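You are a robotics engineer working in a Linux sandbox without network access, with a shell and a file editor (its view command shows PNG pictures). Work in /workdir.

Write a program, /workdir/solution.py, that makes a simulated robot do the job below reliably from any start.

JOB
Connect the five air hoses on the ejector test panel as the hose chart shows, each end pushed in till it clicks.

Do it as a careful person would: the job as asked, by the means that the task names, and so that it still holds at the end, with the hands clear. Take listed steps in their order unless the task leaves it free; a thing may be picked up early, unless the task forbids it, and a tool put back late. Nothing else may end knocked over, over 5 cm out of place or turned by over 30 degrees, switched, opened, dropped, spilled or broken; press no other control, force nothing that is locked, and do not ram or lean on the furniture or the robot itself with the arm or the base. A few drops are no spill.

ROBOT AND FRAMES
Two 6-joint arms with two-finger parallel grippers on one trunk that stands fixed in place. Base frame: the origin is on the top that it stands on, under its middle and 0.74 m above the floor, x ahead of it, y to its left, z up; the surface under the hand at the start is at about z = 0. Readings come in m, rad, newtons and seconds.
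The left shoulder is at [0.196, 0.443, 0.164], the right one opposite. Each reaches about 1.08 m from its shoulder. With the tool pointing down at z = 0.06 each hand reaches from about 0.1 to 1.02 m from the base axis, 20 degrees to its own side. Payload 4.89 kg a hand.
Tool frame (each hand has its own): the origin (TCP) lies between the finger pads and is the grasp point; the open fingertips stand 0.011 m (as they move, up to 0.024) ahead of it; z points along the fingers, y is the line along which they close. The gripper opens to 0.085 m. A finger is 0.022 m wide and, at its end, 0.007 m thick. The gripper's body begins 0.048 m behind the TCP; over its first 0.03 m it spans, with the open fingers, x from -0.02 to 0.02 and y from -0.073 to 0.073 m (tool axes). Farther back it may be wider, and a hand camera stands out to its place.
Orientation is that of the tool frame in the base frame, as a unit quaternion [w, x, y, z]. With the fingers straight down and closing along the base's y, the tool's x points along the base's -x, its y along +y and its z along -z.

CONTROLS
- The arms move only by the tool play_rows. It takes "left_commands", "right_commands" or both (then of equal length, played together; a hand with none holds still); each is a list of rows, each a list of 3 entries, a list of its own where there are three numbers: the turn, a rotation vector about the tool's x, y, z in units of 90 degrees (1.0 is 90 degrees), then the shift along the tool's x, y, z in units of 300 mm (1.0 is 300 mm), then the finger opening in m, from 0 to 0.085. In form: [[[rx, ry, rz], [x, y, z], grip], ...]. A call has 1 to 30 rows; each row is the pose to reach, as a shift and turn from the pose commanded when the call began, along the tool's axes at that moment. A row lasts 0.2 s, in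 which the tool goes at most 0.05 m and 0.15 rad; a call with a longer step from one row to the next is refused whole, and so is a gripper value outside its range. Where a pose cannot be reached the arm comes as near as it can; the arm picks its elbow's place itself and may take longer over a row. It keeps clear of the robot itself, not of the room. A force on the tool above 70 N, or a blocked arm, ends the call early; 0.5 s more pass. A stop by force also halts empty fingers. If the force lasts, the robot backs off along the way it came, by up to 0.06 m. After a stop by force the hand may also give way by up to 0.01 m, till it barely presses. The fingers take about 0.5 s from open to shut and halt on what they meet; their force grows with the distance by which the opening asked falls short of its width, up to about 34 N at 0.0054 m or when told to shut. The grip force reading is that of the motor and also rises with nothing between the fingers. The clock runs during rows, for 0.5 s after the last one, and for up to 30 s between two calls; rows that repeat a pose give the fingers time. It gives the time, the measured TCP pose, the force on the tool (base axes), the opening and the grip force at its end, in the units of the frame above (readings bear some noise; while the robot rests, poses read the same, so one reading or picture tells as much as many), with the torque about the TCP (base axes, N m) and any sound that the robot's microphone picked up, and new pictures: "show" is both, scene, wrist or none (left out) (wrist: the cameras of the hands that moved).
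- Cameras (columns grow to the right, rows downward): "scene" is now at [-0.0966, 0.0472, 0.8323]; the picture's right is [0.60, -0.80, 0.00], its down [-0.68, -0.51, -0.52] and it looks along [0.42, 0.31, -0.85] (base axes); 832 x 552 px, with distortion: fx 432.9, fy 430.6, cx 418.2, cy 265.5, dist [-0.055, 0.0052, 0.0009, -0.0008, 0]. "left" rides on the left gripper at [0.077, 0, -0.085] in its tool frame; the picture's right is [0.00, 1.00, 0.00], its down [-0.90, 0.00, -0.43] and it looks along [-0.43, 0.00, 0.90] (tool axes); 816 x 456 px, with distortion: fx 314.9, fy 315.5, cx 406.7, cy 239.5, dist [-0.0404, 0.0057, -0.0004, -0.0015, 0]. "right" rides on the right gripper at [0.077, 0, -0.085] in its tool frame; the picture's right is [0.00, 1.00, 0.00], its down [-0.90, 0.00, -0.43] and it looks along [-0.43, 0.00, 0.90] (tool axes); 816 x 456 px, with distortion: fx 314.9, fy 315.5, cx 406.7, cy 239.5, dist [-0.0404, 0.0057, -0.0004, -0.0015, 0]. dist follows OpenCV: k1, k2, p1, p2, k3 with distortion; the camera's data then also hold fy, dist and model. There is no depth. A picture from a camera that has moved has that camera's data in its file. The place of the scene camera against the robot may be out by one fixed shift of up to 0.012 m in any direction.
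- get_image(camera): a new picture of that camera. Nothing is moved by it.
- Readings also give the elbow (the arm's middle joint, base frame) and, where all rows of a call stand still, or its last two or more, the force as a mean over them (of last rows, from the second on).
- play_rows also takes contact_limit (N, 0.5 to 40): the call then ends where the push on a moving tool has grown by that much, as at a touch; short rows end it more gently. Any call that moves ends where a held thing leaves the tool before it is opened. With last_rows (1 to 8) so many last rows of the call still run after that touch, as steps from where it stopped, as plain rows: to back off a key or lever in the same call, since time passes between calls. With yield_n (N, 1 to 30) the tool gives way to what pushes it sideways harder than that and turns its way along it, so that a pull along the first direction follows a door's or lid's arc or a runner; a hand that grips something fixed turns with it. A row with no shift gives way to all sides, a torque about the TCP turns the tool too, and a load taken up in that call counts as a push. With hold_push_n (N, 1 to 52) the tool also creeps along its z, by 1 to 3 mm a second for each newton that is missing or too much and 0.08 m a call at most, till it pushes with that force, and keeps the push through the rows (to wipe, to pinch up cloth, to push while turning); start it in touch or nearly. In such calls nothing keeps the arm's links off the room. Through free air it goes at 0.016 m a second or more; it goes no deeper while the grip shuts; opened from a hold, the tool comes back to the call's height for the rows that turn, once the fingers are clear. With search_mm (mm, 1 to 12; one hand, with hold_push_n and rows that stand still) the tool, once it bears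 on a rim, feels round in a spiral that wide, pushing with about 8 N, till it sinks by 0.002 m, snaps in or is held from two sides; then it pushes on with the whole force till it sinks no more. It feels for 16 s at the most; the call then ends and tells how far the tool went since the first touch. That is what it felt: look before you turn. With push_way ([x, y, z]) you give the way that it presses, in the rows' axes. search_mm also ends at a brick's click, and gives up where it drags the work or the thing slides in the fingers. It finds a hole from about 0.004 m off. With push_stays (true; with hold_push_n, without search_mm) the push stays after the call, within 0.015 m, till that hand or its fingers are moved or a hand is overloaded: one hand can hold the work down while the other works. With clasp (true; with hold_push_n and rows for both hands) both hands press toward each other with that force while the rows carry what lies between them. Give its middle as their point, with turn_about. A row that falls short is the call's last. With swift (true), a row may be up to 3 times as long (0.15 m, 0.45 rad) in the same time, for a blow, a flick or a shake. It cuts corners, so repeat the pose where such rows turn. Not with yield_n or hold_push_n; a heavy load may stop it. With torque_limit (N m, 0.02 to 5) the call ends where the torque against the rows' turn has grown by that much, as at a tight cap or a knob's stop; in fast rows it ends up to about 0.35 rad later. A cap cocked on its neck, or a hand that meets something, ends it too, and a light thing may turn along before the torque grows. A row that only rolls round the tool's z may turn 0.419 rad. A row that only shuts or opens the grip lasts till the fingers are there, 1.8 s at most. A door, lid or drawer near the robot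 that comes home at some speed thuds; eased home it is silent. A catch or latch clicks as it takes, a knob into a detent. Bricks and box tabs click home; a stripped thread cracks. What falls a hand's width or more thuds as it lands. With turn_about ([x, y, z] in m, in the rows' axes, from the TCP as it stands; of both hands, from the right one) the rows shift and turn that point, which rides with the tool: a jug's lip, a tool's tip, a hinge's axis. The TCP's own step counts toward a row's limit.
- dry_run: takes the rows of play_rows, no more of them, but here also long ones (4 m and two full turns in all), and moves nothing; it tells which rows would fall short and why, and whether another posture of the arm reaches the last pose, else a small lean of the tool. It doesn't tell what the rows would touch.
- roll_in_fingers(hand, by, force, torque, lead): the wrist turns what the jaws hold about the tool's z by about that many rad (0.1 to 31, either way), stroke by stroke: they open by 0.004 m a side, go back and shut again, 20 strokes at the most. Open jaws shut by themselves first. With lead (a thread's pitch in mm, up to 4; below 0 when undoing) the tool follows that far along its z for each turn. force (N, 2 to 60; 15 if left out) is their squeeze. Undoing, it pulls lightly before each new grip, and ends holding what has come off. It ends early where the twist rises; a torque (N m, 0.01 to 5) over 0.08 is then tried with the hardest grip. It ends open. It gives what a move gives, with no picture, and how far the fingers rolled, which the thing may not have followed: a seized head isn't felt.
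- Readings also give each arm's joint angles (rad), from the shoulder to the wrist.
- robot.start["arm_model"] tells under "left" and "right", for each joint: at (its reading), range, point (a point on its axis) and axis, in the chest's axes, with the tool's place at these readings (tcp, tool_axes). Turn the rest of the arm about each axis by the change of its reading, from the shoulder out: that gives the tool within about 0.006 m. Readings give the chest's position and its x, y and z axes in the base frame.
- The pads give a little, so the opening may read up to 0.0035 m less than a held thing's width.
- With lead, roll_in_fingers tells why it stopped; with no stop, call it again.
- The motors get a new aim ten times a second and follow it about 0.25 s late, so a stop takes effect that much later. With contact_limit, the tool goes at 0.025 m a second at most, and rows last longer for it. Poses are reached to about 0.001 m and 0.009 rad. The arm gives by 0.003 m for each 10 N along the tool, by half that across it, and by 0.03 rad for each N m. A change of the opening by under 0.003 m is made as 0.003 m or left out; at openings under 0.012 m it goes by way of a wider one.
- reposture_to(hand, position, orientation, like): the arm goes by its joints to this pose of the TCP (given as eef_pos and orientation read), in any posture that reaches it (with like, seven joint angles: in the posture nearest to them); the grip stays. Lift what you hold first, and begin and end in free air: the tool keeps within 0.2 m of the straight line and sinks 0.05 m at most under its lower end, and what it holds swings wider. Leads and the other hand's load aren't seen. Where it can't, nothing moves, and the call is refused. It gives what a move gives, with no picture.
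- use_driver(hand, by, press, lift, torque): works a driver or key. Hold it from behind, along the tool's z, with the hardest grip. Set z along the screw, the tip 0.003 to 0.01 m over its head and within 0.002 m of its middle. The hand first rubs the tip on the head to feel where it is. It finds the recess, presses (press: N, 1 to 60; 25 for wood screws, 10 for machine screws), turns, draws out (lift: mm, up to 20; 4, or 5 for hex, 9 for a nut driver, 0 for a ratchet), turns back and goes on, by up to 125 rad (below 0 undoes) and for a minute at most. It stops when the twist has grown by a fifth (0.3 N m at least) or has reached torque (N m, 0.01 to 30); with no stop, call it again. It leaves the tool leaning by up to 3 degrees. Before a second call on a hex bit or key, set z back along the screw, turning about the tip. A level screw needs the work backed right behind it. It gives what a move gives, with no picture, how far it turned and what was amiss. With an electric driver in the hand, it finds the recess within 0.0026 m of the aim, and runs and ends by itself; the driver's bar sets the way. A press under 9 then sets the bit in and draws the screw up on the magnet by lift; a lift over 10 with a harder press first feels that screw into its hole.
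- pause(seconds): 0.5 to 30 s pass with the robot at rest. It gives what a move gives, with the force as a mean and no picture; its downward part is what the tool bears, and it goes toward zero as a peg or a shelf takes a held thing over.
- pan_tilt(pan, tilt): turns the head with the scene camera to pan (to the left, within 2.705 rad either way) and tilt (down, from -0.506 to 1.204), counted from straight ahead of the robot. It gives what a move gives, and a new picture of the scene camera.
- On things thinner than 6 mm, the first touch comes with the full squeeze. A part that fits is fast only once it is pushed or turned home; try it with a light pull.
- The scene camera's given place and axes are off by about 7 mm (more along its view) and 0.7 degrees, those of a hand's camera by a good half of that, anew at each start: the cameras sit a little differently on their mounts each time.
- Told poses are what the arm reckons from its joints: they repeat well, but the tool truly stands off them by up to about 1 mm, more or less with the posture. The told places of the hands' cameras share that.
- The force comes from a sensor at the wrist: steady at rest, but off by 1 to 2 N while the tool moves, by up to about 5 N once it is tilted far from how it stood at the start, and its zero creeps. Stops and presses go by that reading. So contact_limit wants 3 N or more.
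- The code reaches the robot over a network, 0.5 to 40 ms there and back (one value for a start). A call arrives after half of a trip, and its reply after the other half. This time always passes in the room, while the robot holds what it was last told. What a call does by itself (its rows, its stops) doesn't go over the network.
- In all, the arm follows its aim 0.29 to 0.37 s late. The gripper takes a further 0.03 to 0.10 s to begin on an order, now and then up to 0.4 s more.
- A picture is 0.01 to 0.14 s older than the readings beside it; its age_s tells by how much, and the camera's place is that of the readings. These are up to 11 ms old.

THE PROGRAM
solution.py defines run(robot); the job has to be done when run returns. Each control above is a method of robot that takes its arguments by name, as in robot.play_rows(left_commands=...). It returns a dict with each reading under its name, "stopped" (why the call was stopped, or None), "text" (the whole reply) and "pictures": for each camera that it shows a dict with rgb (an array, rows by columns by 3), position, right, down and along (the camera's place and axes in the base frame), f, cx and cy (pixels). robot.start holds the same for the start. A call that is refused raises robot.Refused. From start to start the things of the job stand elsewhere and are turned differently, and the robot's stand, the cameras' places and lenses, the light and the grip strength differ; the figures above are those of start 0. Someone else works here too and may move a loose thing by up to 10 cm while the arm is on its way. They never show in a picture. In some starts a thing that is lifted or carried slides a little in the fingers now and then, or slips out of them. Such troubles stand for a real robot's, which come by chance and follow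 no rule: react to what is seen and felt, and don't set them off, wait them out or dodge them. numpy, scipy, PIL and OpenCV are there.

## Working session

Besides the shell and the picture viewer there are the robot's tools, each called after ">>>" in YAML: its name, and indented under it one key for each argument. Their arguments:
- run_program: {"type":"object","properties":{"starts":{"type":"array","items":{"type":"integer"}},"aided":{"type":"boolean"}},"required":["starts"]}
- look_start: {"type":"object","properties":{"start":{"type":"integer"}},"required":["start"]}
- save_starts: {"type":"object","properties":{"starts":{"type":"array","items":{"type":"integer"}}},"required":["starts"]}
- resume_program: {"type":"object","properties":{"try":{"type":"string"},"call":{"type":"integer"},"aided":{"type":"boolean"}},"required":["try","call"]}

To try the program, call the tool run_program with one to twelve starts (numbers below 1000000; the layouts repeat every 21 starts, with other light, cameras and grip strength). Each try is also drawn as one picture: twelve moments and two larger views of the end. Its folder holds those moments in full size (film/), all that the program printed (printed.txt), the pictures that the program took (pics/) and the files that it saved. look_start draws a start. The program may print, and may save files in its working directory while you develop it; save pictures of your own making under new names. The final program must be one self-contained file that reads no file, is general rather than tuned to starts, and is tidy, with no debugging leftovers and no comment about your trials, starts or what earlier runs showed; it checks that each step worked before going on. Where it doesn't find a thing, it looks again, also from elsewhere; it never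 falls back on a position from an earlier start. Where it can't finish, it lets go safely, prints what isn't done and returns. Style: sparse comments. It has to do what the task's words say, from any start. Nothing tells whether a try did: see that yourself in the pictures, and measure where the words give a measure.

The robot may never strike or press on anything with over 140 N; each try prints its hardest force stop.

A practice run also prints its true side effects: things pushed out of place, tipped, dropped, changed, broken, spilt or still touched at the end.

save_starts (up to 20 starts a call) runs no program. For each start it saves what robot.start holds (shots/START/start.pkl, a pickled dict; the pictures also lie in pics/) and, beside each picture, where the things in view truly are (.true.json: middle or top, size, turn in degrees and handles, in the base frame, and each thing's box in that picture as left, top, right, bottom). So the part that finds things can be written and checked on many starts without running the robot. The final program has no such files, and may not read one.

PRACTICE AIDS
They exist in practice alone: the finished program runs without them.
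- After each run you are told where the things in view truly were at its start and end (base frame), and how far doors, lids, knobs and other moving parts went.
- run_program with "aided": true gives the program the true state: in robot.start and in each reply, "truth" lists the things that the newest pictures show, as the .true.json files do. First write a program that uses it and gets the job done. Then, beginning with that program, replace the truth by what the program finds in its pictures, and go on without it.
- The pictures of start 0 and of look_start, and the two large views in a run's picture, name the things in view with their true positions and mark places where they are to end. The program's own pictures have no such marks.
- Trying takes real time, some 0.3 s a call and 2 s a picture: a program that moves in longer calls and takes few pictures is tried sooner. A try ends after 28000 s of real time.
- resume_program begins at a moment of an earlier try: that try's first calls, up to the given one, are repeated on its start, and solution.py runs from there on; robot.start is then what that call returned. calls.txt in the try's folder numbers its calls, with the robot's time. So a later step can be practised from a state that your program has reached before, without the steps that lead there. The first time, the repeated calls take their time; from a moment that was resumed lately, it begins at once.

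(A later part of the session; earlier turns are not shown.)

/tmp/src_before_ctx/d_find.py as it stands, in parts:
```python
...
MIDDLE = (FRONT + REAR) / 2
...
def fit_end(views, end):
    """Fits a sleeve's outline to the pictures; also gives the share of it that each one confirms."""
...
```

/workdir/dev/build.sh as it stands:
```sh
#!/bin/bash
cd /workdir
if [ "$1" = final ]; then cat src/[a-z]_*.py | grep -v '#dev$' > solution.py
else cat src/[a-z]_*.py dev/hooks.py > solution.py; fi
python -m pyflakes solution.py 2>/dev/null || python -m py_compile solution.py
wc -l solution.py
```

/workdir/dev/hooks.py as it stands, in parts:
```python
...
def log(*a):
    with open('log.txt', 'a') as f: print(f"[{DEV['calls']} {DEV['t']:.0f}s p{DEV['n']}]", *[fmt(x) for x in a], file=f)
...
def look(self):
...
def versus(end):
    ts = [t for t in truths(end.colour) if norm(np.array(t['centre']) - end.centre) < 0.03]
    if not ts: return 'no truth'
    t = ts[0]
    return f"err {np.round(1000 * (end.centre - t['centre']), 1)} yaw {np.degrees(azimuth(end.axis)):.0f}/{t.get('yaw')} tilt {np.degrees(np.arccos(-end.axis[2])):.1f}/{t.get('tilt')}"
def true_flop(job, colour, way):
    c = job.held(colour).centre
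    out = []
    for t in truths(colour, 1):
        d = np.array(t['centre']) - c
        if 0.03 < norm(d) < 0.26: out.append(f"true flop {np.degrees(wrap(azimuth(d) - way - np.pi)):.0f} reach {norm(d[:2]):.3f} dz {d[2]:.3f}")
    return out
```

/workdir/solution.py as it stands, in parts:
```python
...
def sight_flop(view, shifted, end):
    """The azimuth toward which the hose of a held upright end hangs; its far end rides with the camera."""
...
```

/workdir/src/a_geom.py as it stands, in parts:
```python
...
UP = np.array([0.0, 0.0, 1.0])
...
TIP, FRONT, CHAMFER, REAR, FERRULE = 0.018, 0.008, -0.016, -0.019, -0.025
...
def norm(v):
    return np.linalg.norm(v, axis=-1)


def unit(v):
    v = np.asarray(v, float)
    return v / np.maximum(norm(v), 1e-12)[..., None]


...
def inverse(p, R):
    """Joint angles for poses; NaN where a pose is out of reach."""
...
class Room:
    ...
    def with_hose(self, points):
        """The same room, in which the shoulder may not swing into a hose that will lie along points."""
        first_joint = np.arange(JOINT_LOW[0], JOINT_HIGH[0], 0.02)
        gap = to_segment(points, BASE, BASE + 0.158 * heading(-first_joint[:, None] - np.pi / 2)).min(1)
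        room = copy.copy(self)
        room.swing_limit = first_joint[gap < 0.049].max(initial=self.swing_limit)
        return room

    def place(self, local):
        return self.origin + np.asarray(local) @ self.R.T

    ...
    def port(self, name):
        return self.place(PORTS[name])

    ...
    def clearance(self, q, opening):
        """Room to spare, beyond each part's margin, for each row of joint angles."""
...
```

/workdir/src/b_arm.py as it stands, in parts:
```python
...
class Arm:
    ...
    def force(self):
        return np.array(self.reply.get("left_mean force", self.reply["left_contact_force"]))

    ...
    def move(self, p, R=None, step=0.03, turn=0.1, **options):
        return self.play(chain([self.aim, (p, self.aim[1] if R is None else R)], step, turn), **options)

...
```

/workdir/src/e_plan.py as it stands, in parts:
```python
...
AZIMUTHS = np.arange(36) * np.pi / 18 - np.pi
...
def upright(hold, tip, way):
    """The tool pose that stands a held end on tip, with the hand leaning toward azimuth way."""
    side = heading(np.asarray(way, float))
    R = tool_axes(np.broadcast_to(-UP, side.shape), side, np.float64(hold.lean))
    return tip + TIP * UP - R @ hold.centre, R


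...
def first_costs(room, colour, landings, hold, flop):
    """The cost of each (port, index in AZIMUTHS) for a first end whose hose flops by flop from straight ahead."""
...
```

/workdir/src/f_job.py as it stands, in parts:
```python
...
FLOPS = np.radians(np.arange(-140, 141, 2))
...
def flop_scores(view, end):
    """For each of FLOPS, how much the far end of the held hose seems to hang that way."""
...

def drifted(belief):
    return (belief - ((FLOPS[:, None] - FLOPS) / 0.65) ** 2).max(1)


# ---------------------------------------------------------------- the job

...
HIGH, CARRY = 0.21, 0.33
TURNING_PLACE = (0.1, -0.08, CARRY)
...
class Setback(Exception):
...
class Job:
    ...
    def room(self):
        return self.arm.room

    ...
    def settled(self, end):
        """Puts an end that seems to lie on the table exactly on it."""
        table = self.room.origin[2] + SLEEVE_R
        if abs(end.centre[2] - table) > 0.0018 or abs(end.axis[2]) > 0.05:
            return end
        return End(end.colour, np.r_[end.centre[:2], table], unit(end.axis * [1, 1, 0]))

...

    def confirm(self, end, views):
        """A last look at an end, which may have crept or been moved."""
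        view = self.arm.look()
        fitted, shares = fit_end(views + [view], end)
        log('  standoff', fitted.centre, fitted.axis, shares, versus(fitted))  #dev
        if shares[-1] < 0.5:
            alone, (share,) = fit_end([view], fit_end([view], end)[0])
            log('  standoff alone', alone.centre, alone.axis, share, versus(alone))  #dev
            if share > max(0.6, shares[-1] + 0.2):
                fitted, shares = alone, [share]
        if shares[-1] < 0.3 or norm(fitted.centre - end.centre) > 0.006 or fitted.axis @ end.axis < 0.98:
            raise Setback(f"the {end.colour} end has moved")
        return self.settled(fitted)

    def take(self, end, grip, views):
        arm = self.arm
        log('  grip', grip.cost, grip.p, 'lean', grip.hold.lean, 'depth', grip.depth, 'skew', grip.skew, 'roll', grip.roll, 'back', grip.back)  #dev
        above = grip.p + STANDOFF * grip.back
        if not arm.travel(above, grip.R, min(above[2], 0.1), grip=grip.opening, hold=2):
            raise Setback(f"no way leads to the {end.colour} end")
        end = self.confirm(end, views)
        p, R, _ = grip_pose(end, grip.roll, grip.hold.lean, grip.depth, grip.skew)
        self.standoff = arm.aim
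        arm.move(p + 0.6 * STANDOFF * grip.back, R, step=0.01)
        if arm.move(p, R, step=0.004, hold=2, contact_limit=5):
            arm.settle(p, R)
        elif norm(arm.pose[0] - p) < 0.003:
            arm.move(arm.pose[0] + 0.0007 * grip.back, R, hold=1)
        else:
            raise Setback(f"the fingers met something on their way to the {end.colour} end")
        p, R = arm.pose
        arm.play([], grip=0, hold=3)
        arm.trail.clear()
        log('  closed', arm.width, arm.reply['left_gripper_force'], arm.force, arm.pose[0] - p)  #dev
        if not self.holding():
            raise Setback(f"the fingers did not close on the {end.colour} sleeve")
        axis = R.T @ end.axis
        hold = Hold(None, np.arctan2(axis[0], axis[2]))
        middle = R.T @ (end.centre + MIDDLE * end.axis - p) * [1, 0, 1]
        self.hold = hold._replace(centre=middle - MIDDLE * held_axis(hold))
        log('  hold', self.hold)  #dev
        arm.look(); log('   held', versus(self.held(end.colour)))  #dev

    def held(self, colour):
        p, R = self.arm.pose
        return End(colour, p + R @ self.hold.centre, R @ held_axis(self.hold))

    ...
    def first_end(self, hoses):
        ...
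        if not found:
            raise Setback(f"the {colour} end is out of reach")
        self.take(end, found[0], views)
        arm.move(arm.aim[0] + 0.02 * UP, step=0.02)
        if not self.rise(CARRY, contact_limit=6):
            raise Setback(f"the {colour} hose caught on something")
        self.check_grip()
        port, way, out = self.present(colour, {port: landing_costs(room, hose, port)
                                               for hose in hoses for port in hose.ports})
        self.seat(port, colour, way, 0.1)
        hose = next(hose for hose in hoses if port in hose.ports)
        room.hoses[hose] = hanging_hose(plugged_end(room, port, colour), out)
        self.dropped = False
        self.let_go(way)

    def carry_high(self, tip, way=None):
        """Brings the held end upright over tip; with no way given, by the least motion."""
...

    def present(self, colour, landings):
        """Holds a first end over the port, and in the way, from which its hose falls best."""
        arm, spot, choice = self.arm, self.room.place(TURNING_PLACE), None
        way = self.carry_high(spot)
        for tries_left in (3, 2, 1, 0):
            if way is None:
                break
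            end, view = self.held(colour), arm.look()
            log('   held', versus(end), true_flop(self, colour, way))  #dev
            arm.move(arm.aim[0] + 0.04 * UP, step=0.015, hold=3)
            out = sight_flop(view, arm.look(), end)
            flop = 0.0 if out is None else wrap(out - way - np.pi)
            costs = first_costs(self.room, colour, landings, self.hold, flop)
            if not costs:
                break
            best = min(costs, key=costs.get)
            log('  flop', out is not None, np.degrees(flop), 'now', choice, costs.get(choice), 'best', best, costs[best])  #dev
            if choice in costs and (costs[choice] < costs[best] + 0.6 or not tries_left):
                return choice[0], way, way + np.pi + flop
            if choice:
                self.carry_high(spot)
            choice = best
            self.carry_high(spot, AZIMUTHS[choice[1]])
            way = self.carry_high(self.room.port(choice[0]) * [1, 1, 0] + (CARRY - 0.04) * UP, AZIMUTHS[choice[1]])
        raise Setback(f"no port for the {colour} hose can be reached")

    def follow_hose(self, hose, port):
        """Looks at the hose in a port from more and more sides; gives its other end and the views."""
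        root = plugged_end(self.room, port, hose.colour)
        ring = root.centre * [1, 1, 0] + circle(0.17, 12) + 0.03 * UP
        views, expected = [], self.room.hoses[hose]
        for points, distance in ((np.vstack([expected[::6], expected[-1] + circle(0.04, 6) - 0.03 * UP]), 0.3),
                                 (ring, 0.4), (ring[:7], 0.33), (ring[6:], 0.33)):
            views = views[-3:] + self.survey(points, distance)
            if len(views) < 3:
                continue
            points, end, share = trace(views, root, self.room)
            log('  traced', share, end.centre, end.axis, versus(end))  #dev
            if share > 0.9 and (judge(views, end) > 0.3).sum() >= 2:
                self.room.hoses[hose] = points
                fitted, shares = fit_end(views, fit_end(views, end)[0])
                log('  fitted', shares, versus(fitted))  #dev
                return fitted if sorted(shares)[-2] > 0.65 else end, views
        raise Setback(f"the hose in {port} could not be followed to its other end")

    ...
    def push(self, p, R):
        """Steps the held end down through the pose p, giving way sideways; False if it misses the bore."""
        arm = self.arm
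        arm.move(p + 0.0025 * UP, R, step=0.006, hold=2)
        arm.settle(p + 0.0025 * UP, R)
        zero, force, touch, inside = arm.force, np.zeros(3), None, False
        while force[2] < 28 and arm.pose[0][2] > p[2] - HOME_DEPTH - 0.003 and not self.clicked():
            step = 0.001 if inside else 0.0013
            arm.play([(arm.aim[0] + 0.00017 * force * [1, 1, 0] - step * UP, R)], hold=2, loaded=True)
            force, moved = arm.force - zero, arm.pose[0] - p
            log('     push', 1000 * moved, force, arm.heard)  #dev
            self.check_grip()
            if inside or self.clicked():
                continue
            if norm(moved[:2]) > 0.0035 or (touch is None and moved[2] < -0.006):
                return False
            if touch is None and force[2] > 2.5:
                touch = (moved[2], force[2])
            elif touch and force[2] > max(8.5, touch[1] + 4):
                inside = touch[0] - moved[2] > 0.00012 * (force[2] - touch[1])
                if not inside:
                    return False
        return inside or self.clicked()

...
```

View /workdir/dev/m1.png

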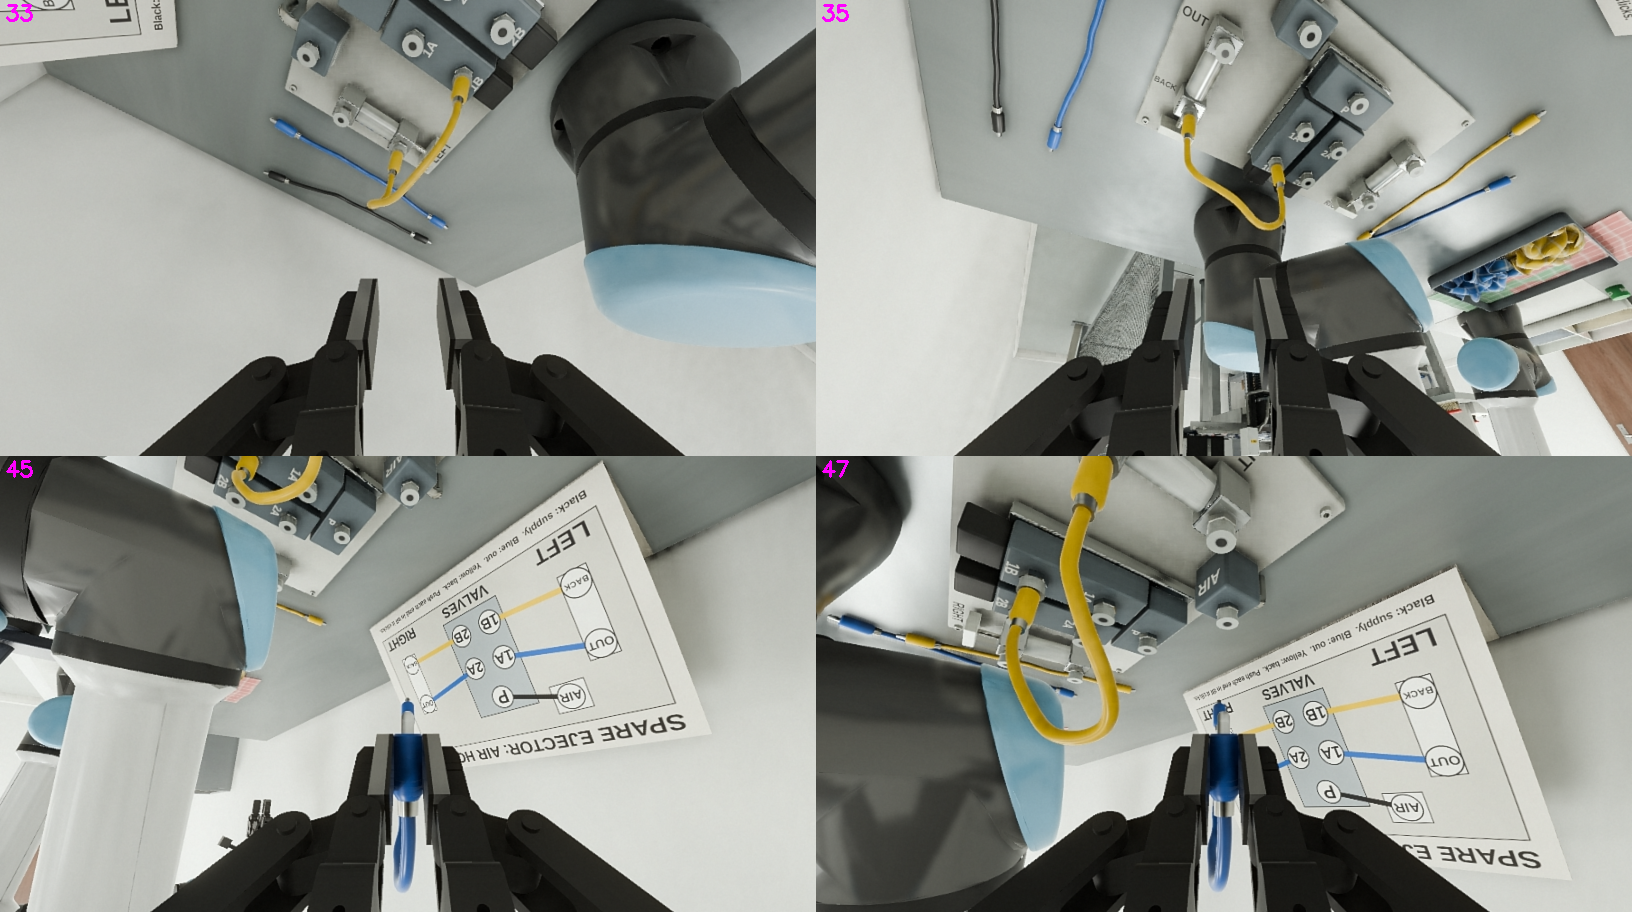

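```bash
cd /workdir; export OMP_NUM_THREADS=1; sed -i 's/first_joint\[gap < 0.049\]/first_joint[gap < 0.064]/' src/a_geom.py; cd dev; (V=1 python t16.py 0 LY,RY,LB,RB,K;  V=1 python t16.py 2 LY,LB,K,RY,RB) > /tmp/a.txt 2>&1 & (V=1 python t16.py 3 LY,LB,K,RY,RB > /tmp/b.txt 2>&1); wait; grep -v land /tmp/a.txt; cat /tmp/b.txt
```

```text
[0.37, 0.403, 0] LY,RY,LB,RB,K
LY   85  0.7/1B/   0  0.7/1B/ -20  0.7/1B/ -40  0.7/1B/ -60  0.7/1B/ -80  1.0/1B/ -90  2.2/1B/ -90  3.4/LK/ 130  1.1/LK/ 130  1.0/LK/ 119
RY   69  0.8/2B/-100  1.2/RK/-120  1.2/RK/-140  1.5/RK/-140  3.6/RK/  59  2.8/RK/  59  2.2/RK/  59  1.8/RK/  59  1.0/2B/   0  0.6/2B/   0
LB   69  0.7/1A/ -60  0.8/1A/ -30  0.8/1A/ -49  0.9/1A/ -70  2.1/1A/-100  2.7/1A/-100  3.6/LT/  90  1.0/LT/  90  0.9/LT/  70  0.9/1A/  70
RB   69  1.3/2A/ -70  1.5/RT/-100  1.5/RT/-120  2.1/RT/-120  2.9/RT/  80  2.4/RT/  80  2.1/RT/  80  1.7/RT/  80  1.6/RT/  80  1.4/2A/   0
 K   69  0.5/PP/ -40  0.5/PP/ -60  0.9/PP/ -70  1.9/PP/ -90  2.8/AR/ 110  2.0/AR/  99  1.0/AR/  80  0.9/AR/  59  1.4/PP/  59  1.4/PP/  39
[0.37, 0.453, 0] LY,LB,K,RY,RB
LY  180  0.5/1B/   0  0.5/1B/ -20  0.5/1B/ -40  0.5/1B/ -60  0.5/1B/ -80  0.6/1B/ -60  0.6/1B/ -80  1.1/LK/ 150  1.1/LK/ 140  1.1/LK/ 119
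LB  180  0.7/1A/ -80  0.7/1A/ -90  0.8/1A/ -49  0.8/1A/ -70  0.8/1A/ -90  1.3/LT/ 130  0.7/LT/ 110  0.8/LT/  99  0.8/LT/  80  0.9/1A/  70
 K  180  0.5/PP/ -40  0.5/PP/ -60  0.5/PP/ -80  0.5/PP/-100  0.6/PP/-110  1.7/AR/  90  0.8/AR/  80  0.7/AR/  59  1.3/PP/  59  0.7/AR/  20
RY   71  1.6/RK/ -90  1.6/RK/-110  1.9/RK/-120  5.1/RK/-120  7.0/RK/  49  4.1/RK/  49  3.3/RK/  39  2.7/RK/  39  2.3/RK/  39  1.9/RK/  39
RB   71  2.5/RT/ -60  2.5/RT/ -80  2.5/RT/-100  2.5/RT/-120  3.1/RT/-130  4.8/RT/  59  4.2/RT/  59  3.8/RT/  59  3.5/RT/  59  3.2/RT/  59
[0.32, 0.453, 0] LY,LB,K,RY,RB
LY   92  2.3/LK/  -9  2.8/LK/ -20  3.4/LK/ -20  4.0/LK/ -20  4.6/LK/  20  4.6/LK/   0  4.8/LK/ -20  1.8/LK/ 140  1.2/LK/ 140  1.2/LK/ 119
             1B land 899999999999853221236654334445567778  seat ...........000000000000.............
      LEFT BACK land 544677789999998876311111112223334566  seat ..............00000000000...........
LB   92  0.7/1A/ -80  0.8/1A/ -80  0.8/1A/ -49  0.8/1A/ -70  1.4/1A/ -80  1.4/LT/ 119  0.8/LT/ 110  0.8/LT/  99  1.1/LT/  90  1.3/LT/ 110
             1A land 999999999975211000000000000137999999  seat ..........000000000000....001.......
       LEFT OUT land 999999999986310001111111112223345689  seat ...........000000000000....0000.....
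 K   92  0.6/PP/ -40  0.6/PP/ -60  0.6/PP/ -80  0.6/PP/-100  1.1/PP/-100  1.7/AR/  90  0.8/AR/  80  0.7/AR/  70  1.0/AR/  30  0.7/AR/  20
              P land 998899987642111124653100012599999999  seat ........0000000000000...0001........
            AIR land 999999963100013689998876532246999999  seat .........0000000000000...00001122...
RY   44  1.7/RK/-100  1.7/RK/-120  2.2/RK/-120  6.5/RK/-120  9.5/2B/ -40  9.3/RK/  39  5.9/RK/  39  3.9/RK/  39  3.1/RK/  39  2.7/RK/  39
             2B land 999987532223443212479999999999999999  seat ..........0000000011................
     RIGHT BACK land 887665443222211111123699999999999999  seat ......000000000000....0.............
RB   44  2.6/RT/ -60  2.6/RT/ -80  2.6/RT/-100  2.6/RT/-120  3.3/RT/-120  5.2/RT/  59  4.6/RT/  59  4.1/RT/  49  3.6/RT/  49  3.3/RT/  49
             2A land 999999995200000001236999999999999999  seat .........000000.....2...............
      RIGHT OUT land 998765544443333333322223589999999999  seat .....0000000000000...00000..........
```

```bash
cd /workdir; export OMP_NUM_THREADS=1; python - <<'E'
s=open('src/a_geom.py').read()
s=s.replace('''        room.swing_limit = first_joint[gap < 0.064].max(initial=self.swing_limit)
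''','''        if gap.min() < 0.047:
            room.swing_limit = first_joint[gap < 0.066].max(initial=self.swing_limit)
''')
open('src/a_geom.py','w').write(s)

s=open('src/f_job.py').read()
a=s.index('    def confirm(self'); b=s.index('    def take(self')
s=s[:a]+'''    def confirm(self, end, views):
        """A last look at an end, which may have crept or been moved."""
        view = self.arm.look()
        fitted, shares = fit_end(views + [view], end)
        log('  standoff', fitted.centre, fitted.axis, shares, versus(fitted))  #dev
        if shares[-1] < 0.5:
            alone, (share,) = fit_end([view], fit_end([view], end)[0])
            log('  standoff alone', alone.centre, alone.axis, share, versus(alone))  #dev
            if share > max(0.6, shares[-1] + 0.2):
                shift = alone.centre - end.centre + MIDDLE * (alone.axis - end.axis)
                ray = unit(end.centre - view.eye)
                fitted, shares = end._replace(centre=end.centre + shift - ray * (shift @ ray)), [share]
        if shares[-1] < 0.3 or norm(fitted.centre - end.centre) > 0.006 or fitted.axis @ end.axis < 0.98:
            raise Setback(f"the {end.colour} end has moved")
        return self.settled(fitted)

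'''+s[b:]
a=s.index('    def present(self'); b=s.index('    def follow_hose(self')
s=s[:a]+'''    def sight_flop(self, colour, way):
        """How far from straight ahead the held hose hangs; a turn of the hand tells it from the background."""
        arm, belief, home = self.arm, 0 * FLOPS, self.arm.aim
        tip = self.held(colour).centre - TIP * UP
        for pose in (upright(self.hold, tip, way + 0.3), upright(self.hold, tip, way - 0.3)):
            if self.room.clearance(inverse(*pose), 0.014) > 0.003:
                arm.move(*pose, turn=0.06, hold=4)
                scores = flop_scores(arm.look(), self.held(colour))
                belief = (scores - ((FLOPS[:, None] - FLOPS) / 0.5) ** 2).max(1)
                arm.move(*home, turn=0.06, hold=4)
                break
        belief = belief + flop_scores(arm.look(), self.held(colour))
        log('   held', versus(self.held(colour)), true_flop(self, colour, way), 'belief', belief.max())  #dev
        return FLOPS[belief.argmax()]

    def present(self, colour, landings, bearable):
        """Holds a first end over the port, and in the way, from which its hose falls best."""
        spot, choice = self.room.place(TURNING_PLACE), None
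        way = self.carry_high(spot)
        for tries_left in (3, 2, 1, 0):
            if way is None:
                break
            flop = self.sight_flop(colour, way)
            costs = first_costs(self.room, colour, landings, self.hold, flop)
            best = min(costs, key=costs.get, default=None)
            log('  flop', np.degrees(flop), 'now', choice, costs.get(choice), 'best', best, costs.get(best))  #dev
            if best is None or (choice and costs[best] > bearable):
                break
            if choice in costs and costs[choice] < (costs[best] + 0.6 if tries_left else bearable):
                return choice[0], way, way + np.pi + flop
            if choice:
                self.carry_high(spot)
            choice = best
            self.carry_high(spot, AZIMUTHS[choice[1]])
            way = self.carry_high(self.room.port(choice[0]) * [1, 1, 0] + (CARRY - 0.04) * UP, AZIMUTHS[choice[1]])
        raise Setback(f"held by this end, the {colour} hose would fall out of reach")

'''+s[b:]
a=s.index('def drifted'); b=s.index('# ---------------------------------------------------------------- the job')
s=s[:a]+s[b:]
s=s.replace('''                                               for hose in hoses for port in hose.ports})''','''                                               for hose in hoses for port in hose.ports},
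                                      3.5 + 1.5 * len(self.shunned[colour]))''')
s=s.replace('''            if norm(moved[:2]) > 0.0035 or (touch is None and moved[2] < -0.006):
                return False''','''            if norm(moved[:2]) > 0.0035 or (force[2] < 5 and moved[2] < (touch[0] - 0.003 if touch else -0.006)):
                return False''')
open('src/f_job.py','w').write(s)
E
grep -n "shunned" src/f_job.py; grep -E "push" runs/021_start15/log.txt | sed -n '30,75p' | cut -c1-120
```

```text
107:        self.shunned = collections.defaultdict(list)
266:            return (grip.cost + 3 * sum(norm(end.centre - place) < 0.02 for place in self.shunned[colour])
278:        self.shunned[colour].append(end.centre)
290:                                      3.5 + 1.5 * len(self.shunned[colour]))
374:            plan = plan_second(room, end, carries, hoses, self.shunned[port])
382:        self.shunned[port].append(grip.roll)
[131 253s p32]      push [ 0.6001 -0.3497 -5.2439] [-0.91 -0.65 18.15] set()
[132 254s p32]      push [ 0.5001 -0.4497 -8.9439] [ 1.1  -0.63 10.07] {'snap'}
[177 344s p48]      push [ 0.0661 -0.1458  1.0404] [-0.11  0.04  0.1 ] set()
[178 346s p48]      push [0.0661 0.1542 0.1404] [-0.29 -0.27  0.11] set()
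[179 347s p48]      push [-0.1339  0.0542 -0.8596] [-0.31 -0.14  0.25] set()
[180 348s p48]      push [ 0.5661 -0.3458 -2.9596] [ 0.09 -0.12  0.05] set()
[181 349s p48]      push [ 0.4661 -0.2458 -3.1596] [ 0.09 -0.66  3.03] set()
[182 351s p48]      push [ 0.4661 -0.1458 -3.2596] [ 0.17 -1.42  7.19] set()
[183 352s p48]      push [ 0.2661 -0.2458 -3.2596] [ 2.52 -0.44 10.75] set()
[186 355s p48]      push [0.252  0.1395 1.6404] [ 0.06 -0.05  1.  ] set()
[187 357s p48]      push [ 0.152   0.4395 -0.4596] [ 0.27 -0.33  0.92] set()
[188 358s p48]      push [ 0.752  -0.0605 -1.4596] [ 0.38 -0.43  1.08] set()
[189 359s p48]      push [ 0.752  -0.1605 -2.3596] [ 0.4  -0.38  1.06] set()
[190 360s p48]      push [ 0.452   0.0395 -2.7596] [ 0.51 -1.36  5.95] set()
[191 362s p48]      push [ 0.252  -0.0605 -2.8596] [ 2.96 -0.45  8.03] set()
[192 363s p48]      push [ 0.452   0.0395 -2.8596] [-0.72 -1.47 15.24] set()
[197 369s p48]      push [-0.2198 -0.4311  1.1404] [ 0.07 -0.31  0.28] set()
[198 370s p48]      push [-0.1198 -0.1311 -0.1596] [-0.27 -0.23  0.09] set()
[199 372s p48]      push [-0.1198 -0.3311 -1.8596] [-0.42 -0.14  0.09] set()
[200 373s p48]      push [-0.1198 -0.2311 -2.5596] [-0.44 -0.13  0.13] set()
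[201 374s p48]      push [-0.2198 -0.0311 -2.9596] [-0.25  0.01  2.42] set()
[202 376s p48]      push [-0.2198 -0.0311 -3.0596] [-1.81  0.54  7.29] set()
[203 377s p48]      push [-1.5198  0.5689 -5.8596] [-2.96  1.22  3.67] set()
[204 378s p48]      push [-1.9198  0.7689 -7.0596] [-2.85  0.92  2.31] set()
[205 379s p48]      push [-2.4198  0.3689 -8.4596] [-2.3   0.77  1.5 ] set()
[206 381s p48]      push [-2.6198  0.4689 -9.8596] [-3.2   0.46  2.21] set()
[207 382s p48]      push [ -2.8198   0.4689 -10.8596] [-3.26 -0.05  4.34] set()
[208 383s p48]      push [ -3.0198   0.5689 -11.0596] [-0.88 -1.99 11.17] set()
[209 384s p48]      push [ -3.2198   0.5689 -11.1596] [ 0.49  0.12 15.31] set()
[210 386s p48]      push [ -3.2198   0.5689 -11.1596] [ 0.52  0.21 15.44] set()
[211 387s p48]      push [ -3.3198   0.7689 -11.3596] [-1.6  -2.16 22.39] set()
[212 388s p48]      push [ -3.5198   0.5689 -11.1596] [ 0.27 -0.8  22.16] set()
[213 390s p48]      push [ -4.2198   1.3689 -12.2596] [-0.92  0.29 22.4 ] set()
[360 674s p106]      push [0.0057 0.1642 1.2054] [-0.19  0.18 -0.11] set()
[361 676s p106]      push [ 0.3057  0.5642 -0.2946] [-0.11  0.02 -0.06] set()
[362 677s p106]      push [ 0.2057  0.4642 -0.9946] [ 0.69 -0.84  1.34] set()
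[363 678s p106]      push [ 0.4057  0.4642 -2.0946] [ 0.85 -1.08  3.07] set()
[364 680s p106]      push [ 0.4057  0.5642 -2.7946] [ 0.59 -1.32  4.83] set()
[365 681s p106]      push [ 0.2057  0.0642 -3.6946] [0.56 1.13 7.  ] set()
[366 682s p106]      push [ 0.5057  0.3642 -4.7946] [-1.09  0.12  7.52] set()
[367 683s p106]      push [ 0.3057  0.6642 -5.5946] [ 0.27 -2.18 11.43] set()
[368 685s p106]      push [ 0.4057  0.5642 -5.9946] [-0.17 -0.61 13.36] set()
[369 686s p106]      push [ 0.3057  0.5642 -5.9946] [ 0.62  0.03 13.87] set()
[370 687s p106]      push [ 0.3057  0.5642 -6.3946] [ 0.92 -0.19 16.02] set()
[371 688s p106]      push [ 0.4057  0.5642 -9.6946] [-0.85 -0.38  9.43] {'snap'}
```

```bash
cd /workdir; dev/build.sh
```

```text
1738 solution.py
```

>>> run_program:
  starts: [5,7,12,15,20,10]
  aided: true

```text
start 5: the program ran to its end; ended at 990 s after 559 calls; force stops 0; side effects: none; picture: runs/023_start5/film.png
truly, at the start (base frame, m): black hose middle [0.44, 0.693, 0.004]; black hose end middle [0.306, 0.684, 0.007], turned -86.0 degrees; black hose end middle [0.573, 0.712, 0.006], turned -82.0 degrees; blue hose middle [0.471, 0.576, 0.004]; blue hose end middle [0.337, 0.565, 0.006], turned -84.0 degrees; blue hose end middle [0.604, 0.594, 0.006], turned -84.0 degrees; yellow hose middle [0.296, 0.663, 0.009]; yellow hose end middle [0.169, 0.62, 0.006], turned -71.0 degrees; yellow hose end middle [0.419, 0.716, 0.007], turned -65.0 degrees; blue hose middle [0.252, 0.149, 0.008]; blue hose end middle [0.128, 0.201, 0.006], turned -112.0 degrees; blue hose end middle [0.378, 0.104, 0.007], turned -108.0 degrees; yellow hose middle [0.289, 0.118, 0.004]; yellow hose end middle [0.16, 0.082, 0.007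], turned -74.0 degrees; yellow hose end middle [0.417, 0.158, 0.007], turned -74.0 degrees; yellow cloth middle [0.344, -0.237, 0.021], its own corners [[0.382, -0.196, 0.055], [0.292, -0.162, 0.03], [0.294, -0.296, 0.005], [0.382, -0.33, 0.014]], 29% lying open
truly, at the end (base frame, m): black hose middle [0.378, 0.392, 0.144]; black hose end middle [0.393, 0.438, 0.073], turned 133.0 degrees; black hose end middle [0.37, 0.352, 0.069], turned -126.0 degrees; blue hose middle [0.331, 0.27, 0.136]; blue hose end middle [0.32, 0.329, 0.069], turned 147.0 degrees; blue hose end middle [0.345, 0.217, 0.063], turned -101.0 degrees; yellow hose middle [0.269, 0.27, 0.138]; yellow hose end middle [0.27, 0.328, 0.07], turned 119.0 degrees; yellow hose end middle [0.275, 0.218, 0.064], turned -136.0 degrees; blue hose middle [0.325, 0.427, 0.135]; blue hose end middle [0.344, 0.487, 0.064], turned -6.0 degrees; blue hose end middle [0.321, 0.376, 0.07], turned -108.0 degrees; yellow hose middle [0.264, 0.422, 0.129]; yellow hose end middle [0.275, 0.487, 0.063], turned 11.0 degrees; yellow hose end middle [0.271, 0.376, 0.069], turned -71.0 degrees; yellow cloth middle [0.344, -0.237, 0.021], its own corners [[0.382, -0.196, 0.055], [0.292, -0.162, 0.03], [0.294, -0.296, 0.005], [0.382, -0.33, 0.014]], 29% lying open
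yellow end in 2B: clicked
yellow end in RIGHT BACK: clicked
yellow end in LEFT BACK: clicked
yellow end in 1B: clicked
blue end in 2A: clicked
blue end in RIGHT OUT: clicked
blue end in LEFT OUT: clicked
blue end in 1A: clicked
black end in AIR: clicked
black end in P: clicked
all five hoses are connected

start 7: the program ran to its end; ended at 1014 s after 545 calls; force stops 0; side effects: none; picture: runs/023_start7/film.png
truly, at the start (base frame, m): black hose middle [0.501, 0.633, 0.004]; black hose end middle [0.371, 0.667, 0.007], turned -103.0 degrees; black hose end middle [0.632, 0.605, 0.007], turned -103.0 degrees; blue hose middle [0.303, 0.561, 0.009]; blue hose end middle [0.17, 0.547, 0.006], turned 97.0 degrees; blue hose end middle [0.437, 0.577, 0.006], turned 96.0 degrees; yellow hose middle [0.245, 0.583, 0.004]; yellow hose end middle [0.12, 0.631, 0.006], turned -109.0 degrees; yellow hose end middle [0.372, 0.54, 0.006], turned -110.0 degrees; blue hose middle [0.283, 0.038, 0.004]; blue hose end middle [0.157, 0.085, 0.006], turned -108.0 degrees; blue hose end middle [0.409, -0.008, 0.006], turned -112.0 degrees; yellow hose middle [0.411, 0.106, 0.004]; yellow hose end middle [0.279, 0.132, 0.006], turned -98.0 degrees; yellow hose end middle [0.543, 0.083, 0.006], turned -102.0 degrees; yellow cloth middle [0.344, -0.237, 0.021], its own corners [[0.382, -0.196, 0.055], [0.292, -0.162, 0.03], [0.294, -0.296, 0.005], [0.382, -0.33, 0.014]], 29% lying open
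truly, at the end (base frame, m): black hose middle [0.388, 0.392, 0.143]; black hose end middle [0.37, 0.353, 0.069], turned 154.0 degrees; black hose end middle [0.394, 0.437, 0.074], turned 5.0 degrees; blue hose middle [0.33, 0.272, 0.137]; blue hose end middle [0.32, 0.329, 0.07], turned 153.0 degrees; blue hose end middle [0.345, 0.218, 0.063], turned -156.0 degrees; yellow hose middle [0.276, 0.433, 0.137]; yellow hose end middle [0.27, 0.376, 0.07], turned -19.0 degrees; yellow hose end middle [0.275, 0.487, 0.064], turned 0.0 degrees; blue hose middle [0.333, 0.432, 0.136]; blue hose end middle [0.344, 0.488, 0.063], turned -15.0 degrees; blue hose end middle [0.321, 0.376, 0.069], turned -141.0 degrees; yellow hose middle [0.281, 0.276, 0.136]; yellow hose end middle [0.27, 0.329, 0.069], turned -42.0 degrees; yellow hose end middle [0.275, 0.218, 0.063], turned 81.0 degrees; yellow cloth middle [0.344, -0.237, 0.021], its own corners [[0.382, -0.196, 0.055], [0.292, -0.162, 0.03], [0.294, -0.296, 0.005], [0.382, -0.33, 0.014]], 29% lying open
yellow end in 1B: clicked
yellow end in LEFT BACK: clicked
yellow end in 2B: clicked
yellow end in RIGHT BACK: clicked
blue end in 2A: clicked
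blue end in RIGHT OUT: clicked
blue end in LEFT OUT: clicked
blue end in 1A: clicked
black end in P: clicked
black end in AIR: clicked
all five hoses are connected

start 12: the program ran to its end; ended at 1717 s after 774 calls; force stops 0; side effects: none; picture: runs/023_start12/film.png
truly, at the start (base frame, m): black hose middle [0.292, 0.742, 0.004]; black hose end middle [0.157, 0.744, 0.007], turned -90.0 degrees; black hose end middle [0.426, 0.745, 0.007], turned -90.0 degrees; blue hose middle [0.233, 0.633, 0.005]; blue hose end middle [0.1, 0.621, 0.007], turned -81.0 degrees; blue hose end middle [0.368, 0.639, 0.007], turned -89.0 degrees; yellow hose middle [0.33, 0.658, 0.004]; yellow hose end middle [0.196, 0.657, 0.006], turned -89.0 degrees; yellow hose end middle [0.464, 0.666, 0.006], turned -87.0 degrees; blue hose middle [0.401, 0.124, 0.004]; blue hose end middle [0.268, 0.105, 0.006], turned -81.0 degrees; blue hose end middle [0.533, 0.149, 0.006], turned -81.0 degrees; yellow hose middle [0.306, 0.18, 0.004]; yellow hose end middle [0.175, 0.21, 0.007], turned -102.0 degrees; yellow hose end middle [0.438, 0.155, 0.007], turned -102.0 degrees; yellow cloth middle [0.344, -0.187, 0.021], its own corners [[0.382, -0.146, 0.055], [0.292, -0.112, 0.03], [0.294, -0.246, 0.005], [0.382, -0.28, 0.014]], 29% lying open
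truly, at the end (base frame, m): black hose middle [0.377, 0.44, 0.143]; black hose end middle [0.37, 0.402, 0.069], turned 84.0 degrees; black hose end middle [0.392, 0.488, 0.074], turned -44.0 degrees; blue hose middle [0.332, 0.322, 0.137]; blue hose end middle [0.32, 0.379, 0.07], turned -143.0 degrees; blue hose end middle [0.345, 0.268, 0.063], turned 135.0 degrees; yellow hose middle [0.275, 0.322, 0.136]; yellow hose end middle [0.275, 0.267, 0.063], turned 13.0 degrees; yellow hose end middle [0.27, 0.379, 0.069], turned -25.0 degrees; blue hose middle [0.33, 0.484, 0.135]; blue hose end middle [0.319, 0.425, 0.069], turned 30.0 degrees; blue hose end middle [0.345, 0.538, 0.064], turned -53.0 degrees; yellow hose middle [0.273, 0.482, 0.137]; yellow hose end middle [0.27, 0.426, 0.07], turned 65.0 degrees; yellow hose end middle [0.275, 0.538, 0.063], turned -22.0 degrees; yellow cloth middle [0.344, -0.187, 0.021], its own corners [[0.382, -0.146, 0.055], [0.292, -0.112, 0.03], [0.294, -0.246, 0.005], [0.382, -0.28, 0.014]], 29% lying open
yellow end in 2B: clicked
yellow end in RIGHT BACK: clicked
yellow end in 1B: clicked
yellow end in LEFT BACK: clicked
blue end in 2A: clicked
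blue end in RIGHT OUT: clicked
held by this end, the blue hose would fall out of reach
blue end in 1A: clicked
blue end in LEFT OUT: clicked
held by this end, the black hose would fall out of reach
black end in AIR: clicked
black end in P: clicked
all five hoses are connected

start 15: the program ran to its end; ended at 603 s after 317 calls; force stops 0; side effects: none; picture: runs/023_start15/film.png
truly, at the start (base frame, m): black hose middle [0.22, 0.78, 0.004]; black hose end middle [0.352, 0.805, 0.007], turned -79.0 degrees; blue hose middle [0.226, 0.697, 0.004]; blue hose end middle [0.36, 0.691, 0.006], turned -94.0 degrees; yellow hose middle [0.313, 0.77, 0.007]; yellow hose end middle [0.198, 0.839, 0.007], turned -116.0 degrees; yellow hose end middle [0.426, 0.696, 0.007], turned -125.0 degrees; blue hose middle [0.205, 0.162, 0.004]; blue hose end middle [0.079, 0.208, 0.006], turned -109.0 degrees; blue hose end middle [0.334, 0.122, 0.006], turned -109.0 degrees; yellow hose middle [0.268, 0.204, 0.004]; yellow hose end middle [0.134, 0.205, 0.007], turned -89.0 degrees; yellow hose end middle [0.403, 0.208, 0.007], turned -89.0 degrees; hose chart middle [0.592, 0.452, 0.133], turned -90.0 degrees; yellow cloth middle [0.294, -0.137, 0.021], its own corners [[0.333, -0.096, 0.055], [0.243, -0.061, 0.03], [0.244, -0.195, 0.005], [0.332, -0.23, 0.014]], 29% lying open; laundry tray middle [0.226, -0.205, 0.015], turned -90.0 degrees
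truly, at the end (base frame, m): black hose middle [0.22, 0.779, 0.004]; black hose end middle [0.352, 0.802, 0.007], turned -79.0 degrees; blue hose middle [0.262, 0.66, 0.095]; blue hose end middle [0.221, 0.745, 0.016], turned 25.0 degrees; yellow hose end middle [0.221, 0.477, 0.069], turned 122.0 degrees; blue hose middle [0.205, 0.162, 0.004]; blue hose end middle [0.079, 0.208, 0.006], turned -109.0 degrees; blue hose end middle [0.334, 0.122, 0.006], turned -109.0 degrees; yellow hose middle [0.268, 0.204, 0.004]; yellow hose end middle [0.134, 0.205, 0.007], turned -89.0 degrees; yellow hose end middle [0.403, 0.208, 0.007], turned -89.0 degrees; yellow cloth middle [0.294, -0.137, 0.021], its own corners [[0.333, -0.096, 0.055], [0.243, -0.061, 0.03], [0.244, -0.195, 0.005], [0.332, -0.23, 0.014]], 29% lying open; laundry tray middle [0.226, -0.205, 0.015], turned -90.0 degrees; hose chart middle [0.592, 0.452, 0.133], turned -90.0 degrees
yellow end in LEFT BACK: clicked
yellow end in 1B: clicked
blue end in LEFT OUT: clicked
the fingers met something on their way to the blue end
the fingers met something on their way to the blue end
the fingers met something on their way to the blue end
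the fingers met something on their way to the blue end
the fingers met something on their way to the blue end
the fingers met something on their way to the blue end
not done: the blue hose from 1A to LEFT OUT
not done: the blue hose from 2A to RIGHT OUT
not done: the yellow hose from 2B to RIGHT BACK
not done: the black hose from P to AIR

start 20: the program ran to its end; ended at 416 s after 211 calls; force stops 0; side effects: none; picture: runs/023_start20/film.png
truly, at the start (base frame, m): black hose middle [0.4, 0.782, 0.004]; black hose end middle [0.267, 0.799, 0.007], turned -96.0 degrees; black hose end middle [0.534, 0.771, 0.007], turned -96.0 degrees; blue hose middle [0.26, 0.657, 0.007]; blue hose end middle [0.131, 0.692, 0.006], turned -104.0 degrees; blue hose end middle [0.39, 0.621, 0.012], turned -107.0 degrees; yellow hose middle [0.361, 0.713, 0.004]; yellow hose end middle [0.23, 0.744, 0.006], turned -100.0 degrees; yellow hose end middle [0.491, 0.68, 0.006], turned -107.0 degrees; blue hose middle [0.361, 0.138, 0.004]; blue hose end middle [0.229, 0.162, 0.006], turned -99.0 degrees; blue hose end middle [0.494, 0.12, 0.006], turned -99.0 degrees; yellow hose middle [0.306, 0.231, 0.004]; yellow hose end middle [0.173, 0.213, 0.007], turned -81.0 degrees; yellow hose end middle [0.438, 0.254, 0.007], turned -81.0 degrees; yellow cloth middle [0.294, -0.137, 0.021], its own corners [[0.333, -0.096, 0.055], [0.243, -0.061, 0.03], [0.244, -0.195, 0.005], [0.333, -0.23, 0.014]], 29% lying open
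truly, at the end (base frame, m): black hose middle [0.4, 0.782, 0.004]; black hose end middle [0.534, 0.771, 0.007], turned -96.0 degrees; yellow hose middle [0.18, 0.565, 0.1]; yellow hose end middle [0.158, 0.505, 0.014], turned 22.0 degrees; yellow hose end middle [0.224, 0.588, 0.065], turned -102.0 degrees; blue hose middle [0.361, 0.138, 0.004]; blue hose end middle [0.229, 0.162, 0.006], turned -99.0 degrees; blue hose end middle [0.494, 0.12, 0.006], turned -99.0 degrees; yellow hose middle [0.306, 0.231, 0.004]; yellow hose end middle [0.173, 0.213, 0.007], turned -81.0 degrees; yellow hose end middle [0.438, 0.254, 0.007], turned -81.0 degrees; yellow cloth middle [0.294, -0.137, 0.021], its own corners [[0.333, -0.096, 0.055], [0.243, -0.061, 0.03], [0.244, -0.195, 0.005], [0.333, -0.23, 0.014]], 29% lying open; hose chart middle [0.597, 0.435, 0.133], turned -90.0 degrees; laundry tray middle [0.226, -0.205, 0.015], turned -90.0 degrees
yellow end in LEFT BACK: clicked
the yellow end is not where it was seen
the yellow hose caught on something
the free end of the hose in LEFT BACK cannot be brought to 1B
the free end of the hose in LEFT BACK cannot be brought to 1B
the free end of the hose in LEFT BACK cannot be brought to 1B
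the free end of the hose in LEFT BACK cannot be brought to 1B
not done: the blue hose from 1A to LEFT OUT
not done: the blue hose from 2A to RIGHT OUT
not done: the yellow hose from 1B to LEFT BACK
not done: the black hose from P to AIR
not done: the yellow hose from 2B to RIGHT BACK

start 10: the program ran to its end; ended at 1217 s after 675 calls; force stops 0; side effects: none; picture: runs/023_start10/film.png
truly, at the start (base frame, m): black hose middle [0.502, 0.662, 0.007]; black hose end middle [0.372, 0.63, 0.007], turned -70.0 degrees; black hose end middle [0.634, 0.69, 0.007], turned -81.0 degrees; blue hose middle [0.326, 0.672, 0.004]; blue hose end middle [0.201, 0.721, 0.006], turned -109.0 degrees; blue hose end middle [0.451, 0.624, 0.007], turned -114.0 degrees; yellow hose middle [0.327, 0.613, 0.004]; yellow hose end middle [0.2, 0.657, 0.007], turned -108.0 degrees; yellow hose end middle [0.456, 0.574, 0.007], turned -108.0 degrees; blue hose middle [0.345, 0.128, 0.004]; blue hose end middle [0.211, 0.131, 0.006], turned -90.0 degrees; blue hose end middle [0.48, 0.131, 0.006], turned -90.0 degrees; yellow hose middle [0.404, 0.166, 0.004]; yellow hose end middle [0.273, 0.195, 0.007], turned -101.0 degrees; yellow hose end middle [0.536, 0.142, 0.007], turned -101.0 degrees; yellow cloth middle [0.344, -0.187, 0.021], its own corners [[0.382, -0.146, 0.055], [0.292, -0.112, 0.03], [0.294, -0.246, 0.005], [0.382, -0.28, 0.014]], 29% lying open
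truly, at the end (base frame, m): black hose middle [0.445, 0.664, 0.006]; black hose end middle [0.311, 0.65, 0.007], turned 94.0 degrees; black hose end middle [0.579, 0.673, 0.007], turned 95.0 degrees; blue hose middle [0.331, 0.482, 0.136]; blue hose end middle [0.345, 0.538, 0.063], turned -153.0 degrees; blue hose end middle [0.32, 0.426, 0.069], turned -125.0 degrees; yellow hose middle [0.276, 0.483, 0.137]; yellow hose end middle [0.27, 0.426, 0.07], turned -5.0 degrees; yellow hose end middle [0.275, 0.537, 0.063], turned 15.0 degrees; blue hose middle [0.334, 0.443, 0.108]; blue hose end middle [0.333, 0.515, 0.025], turned 153.0 degrees; blue hose end middle [0.32, 0.379, 0.069], turned -147.0 degrees; yellow hose middle [0.28, 0.325, 0.136]; yellow hose end middle [0.27, 0.379, 0.069], turned -14.0 degrees; yellow hose end middle [0.275, 0.268, 0.063], turned 75.0 degrees; yellow cloth middle [0.344, -0.187, 0.021], its own corners [[0.382, -0.146, 0.055], [0.292, -0.112, 0.03], [0.294, -0.246, 0.005], [0.382, -0.28, 0.014]], 29% lying open
yellow end in 1B: clicked
yellow end in LEFT BACK: clicked
yellow end in 2B: clicked
yellow end in RIGHT BACK: clicked
blue end in LEFT OUT: clicked
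blue end in 1A: clicked
blue end in RIGHT OUT: clicked
the fingers met something on their way to the blue end
the blue hose caught on something
blue end in RIGHT OUT: clicked
the blue hose caught on something
blue end in 2A: clicked
the free end of the hose in 2A cannot be brought to RIGHT OUT
the free end of the hose in 2A cannot be brought to RIGHT OUT
the free end of the hose in 2A cannot be brought to RIGHT OUT
not done: the blue hose from 2A to RIGHT OUT
not done: the black hose from P to AIR
```

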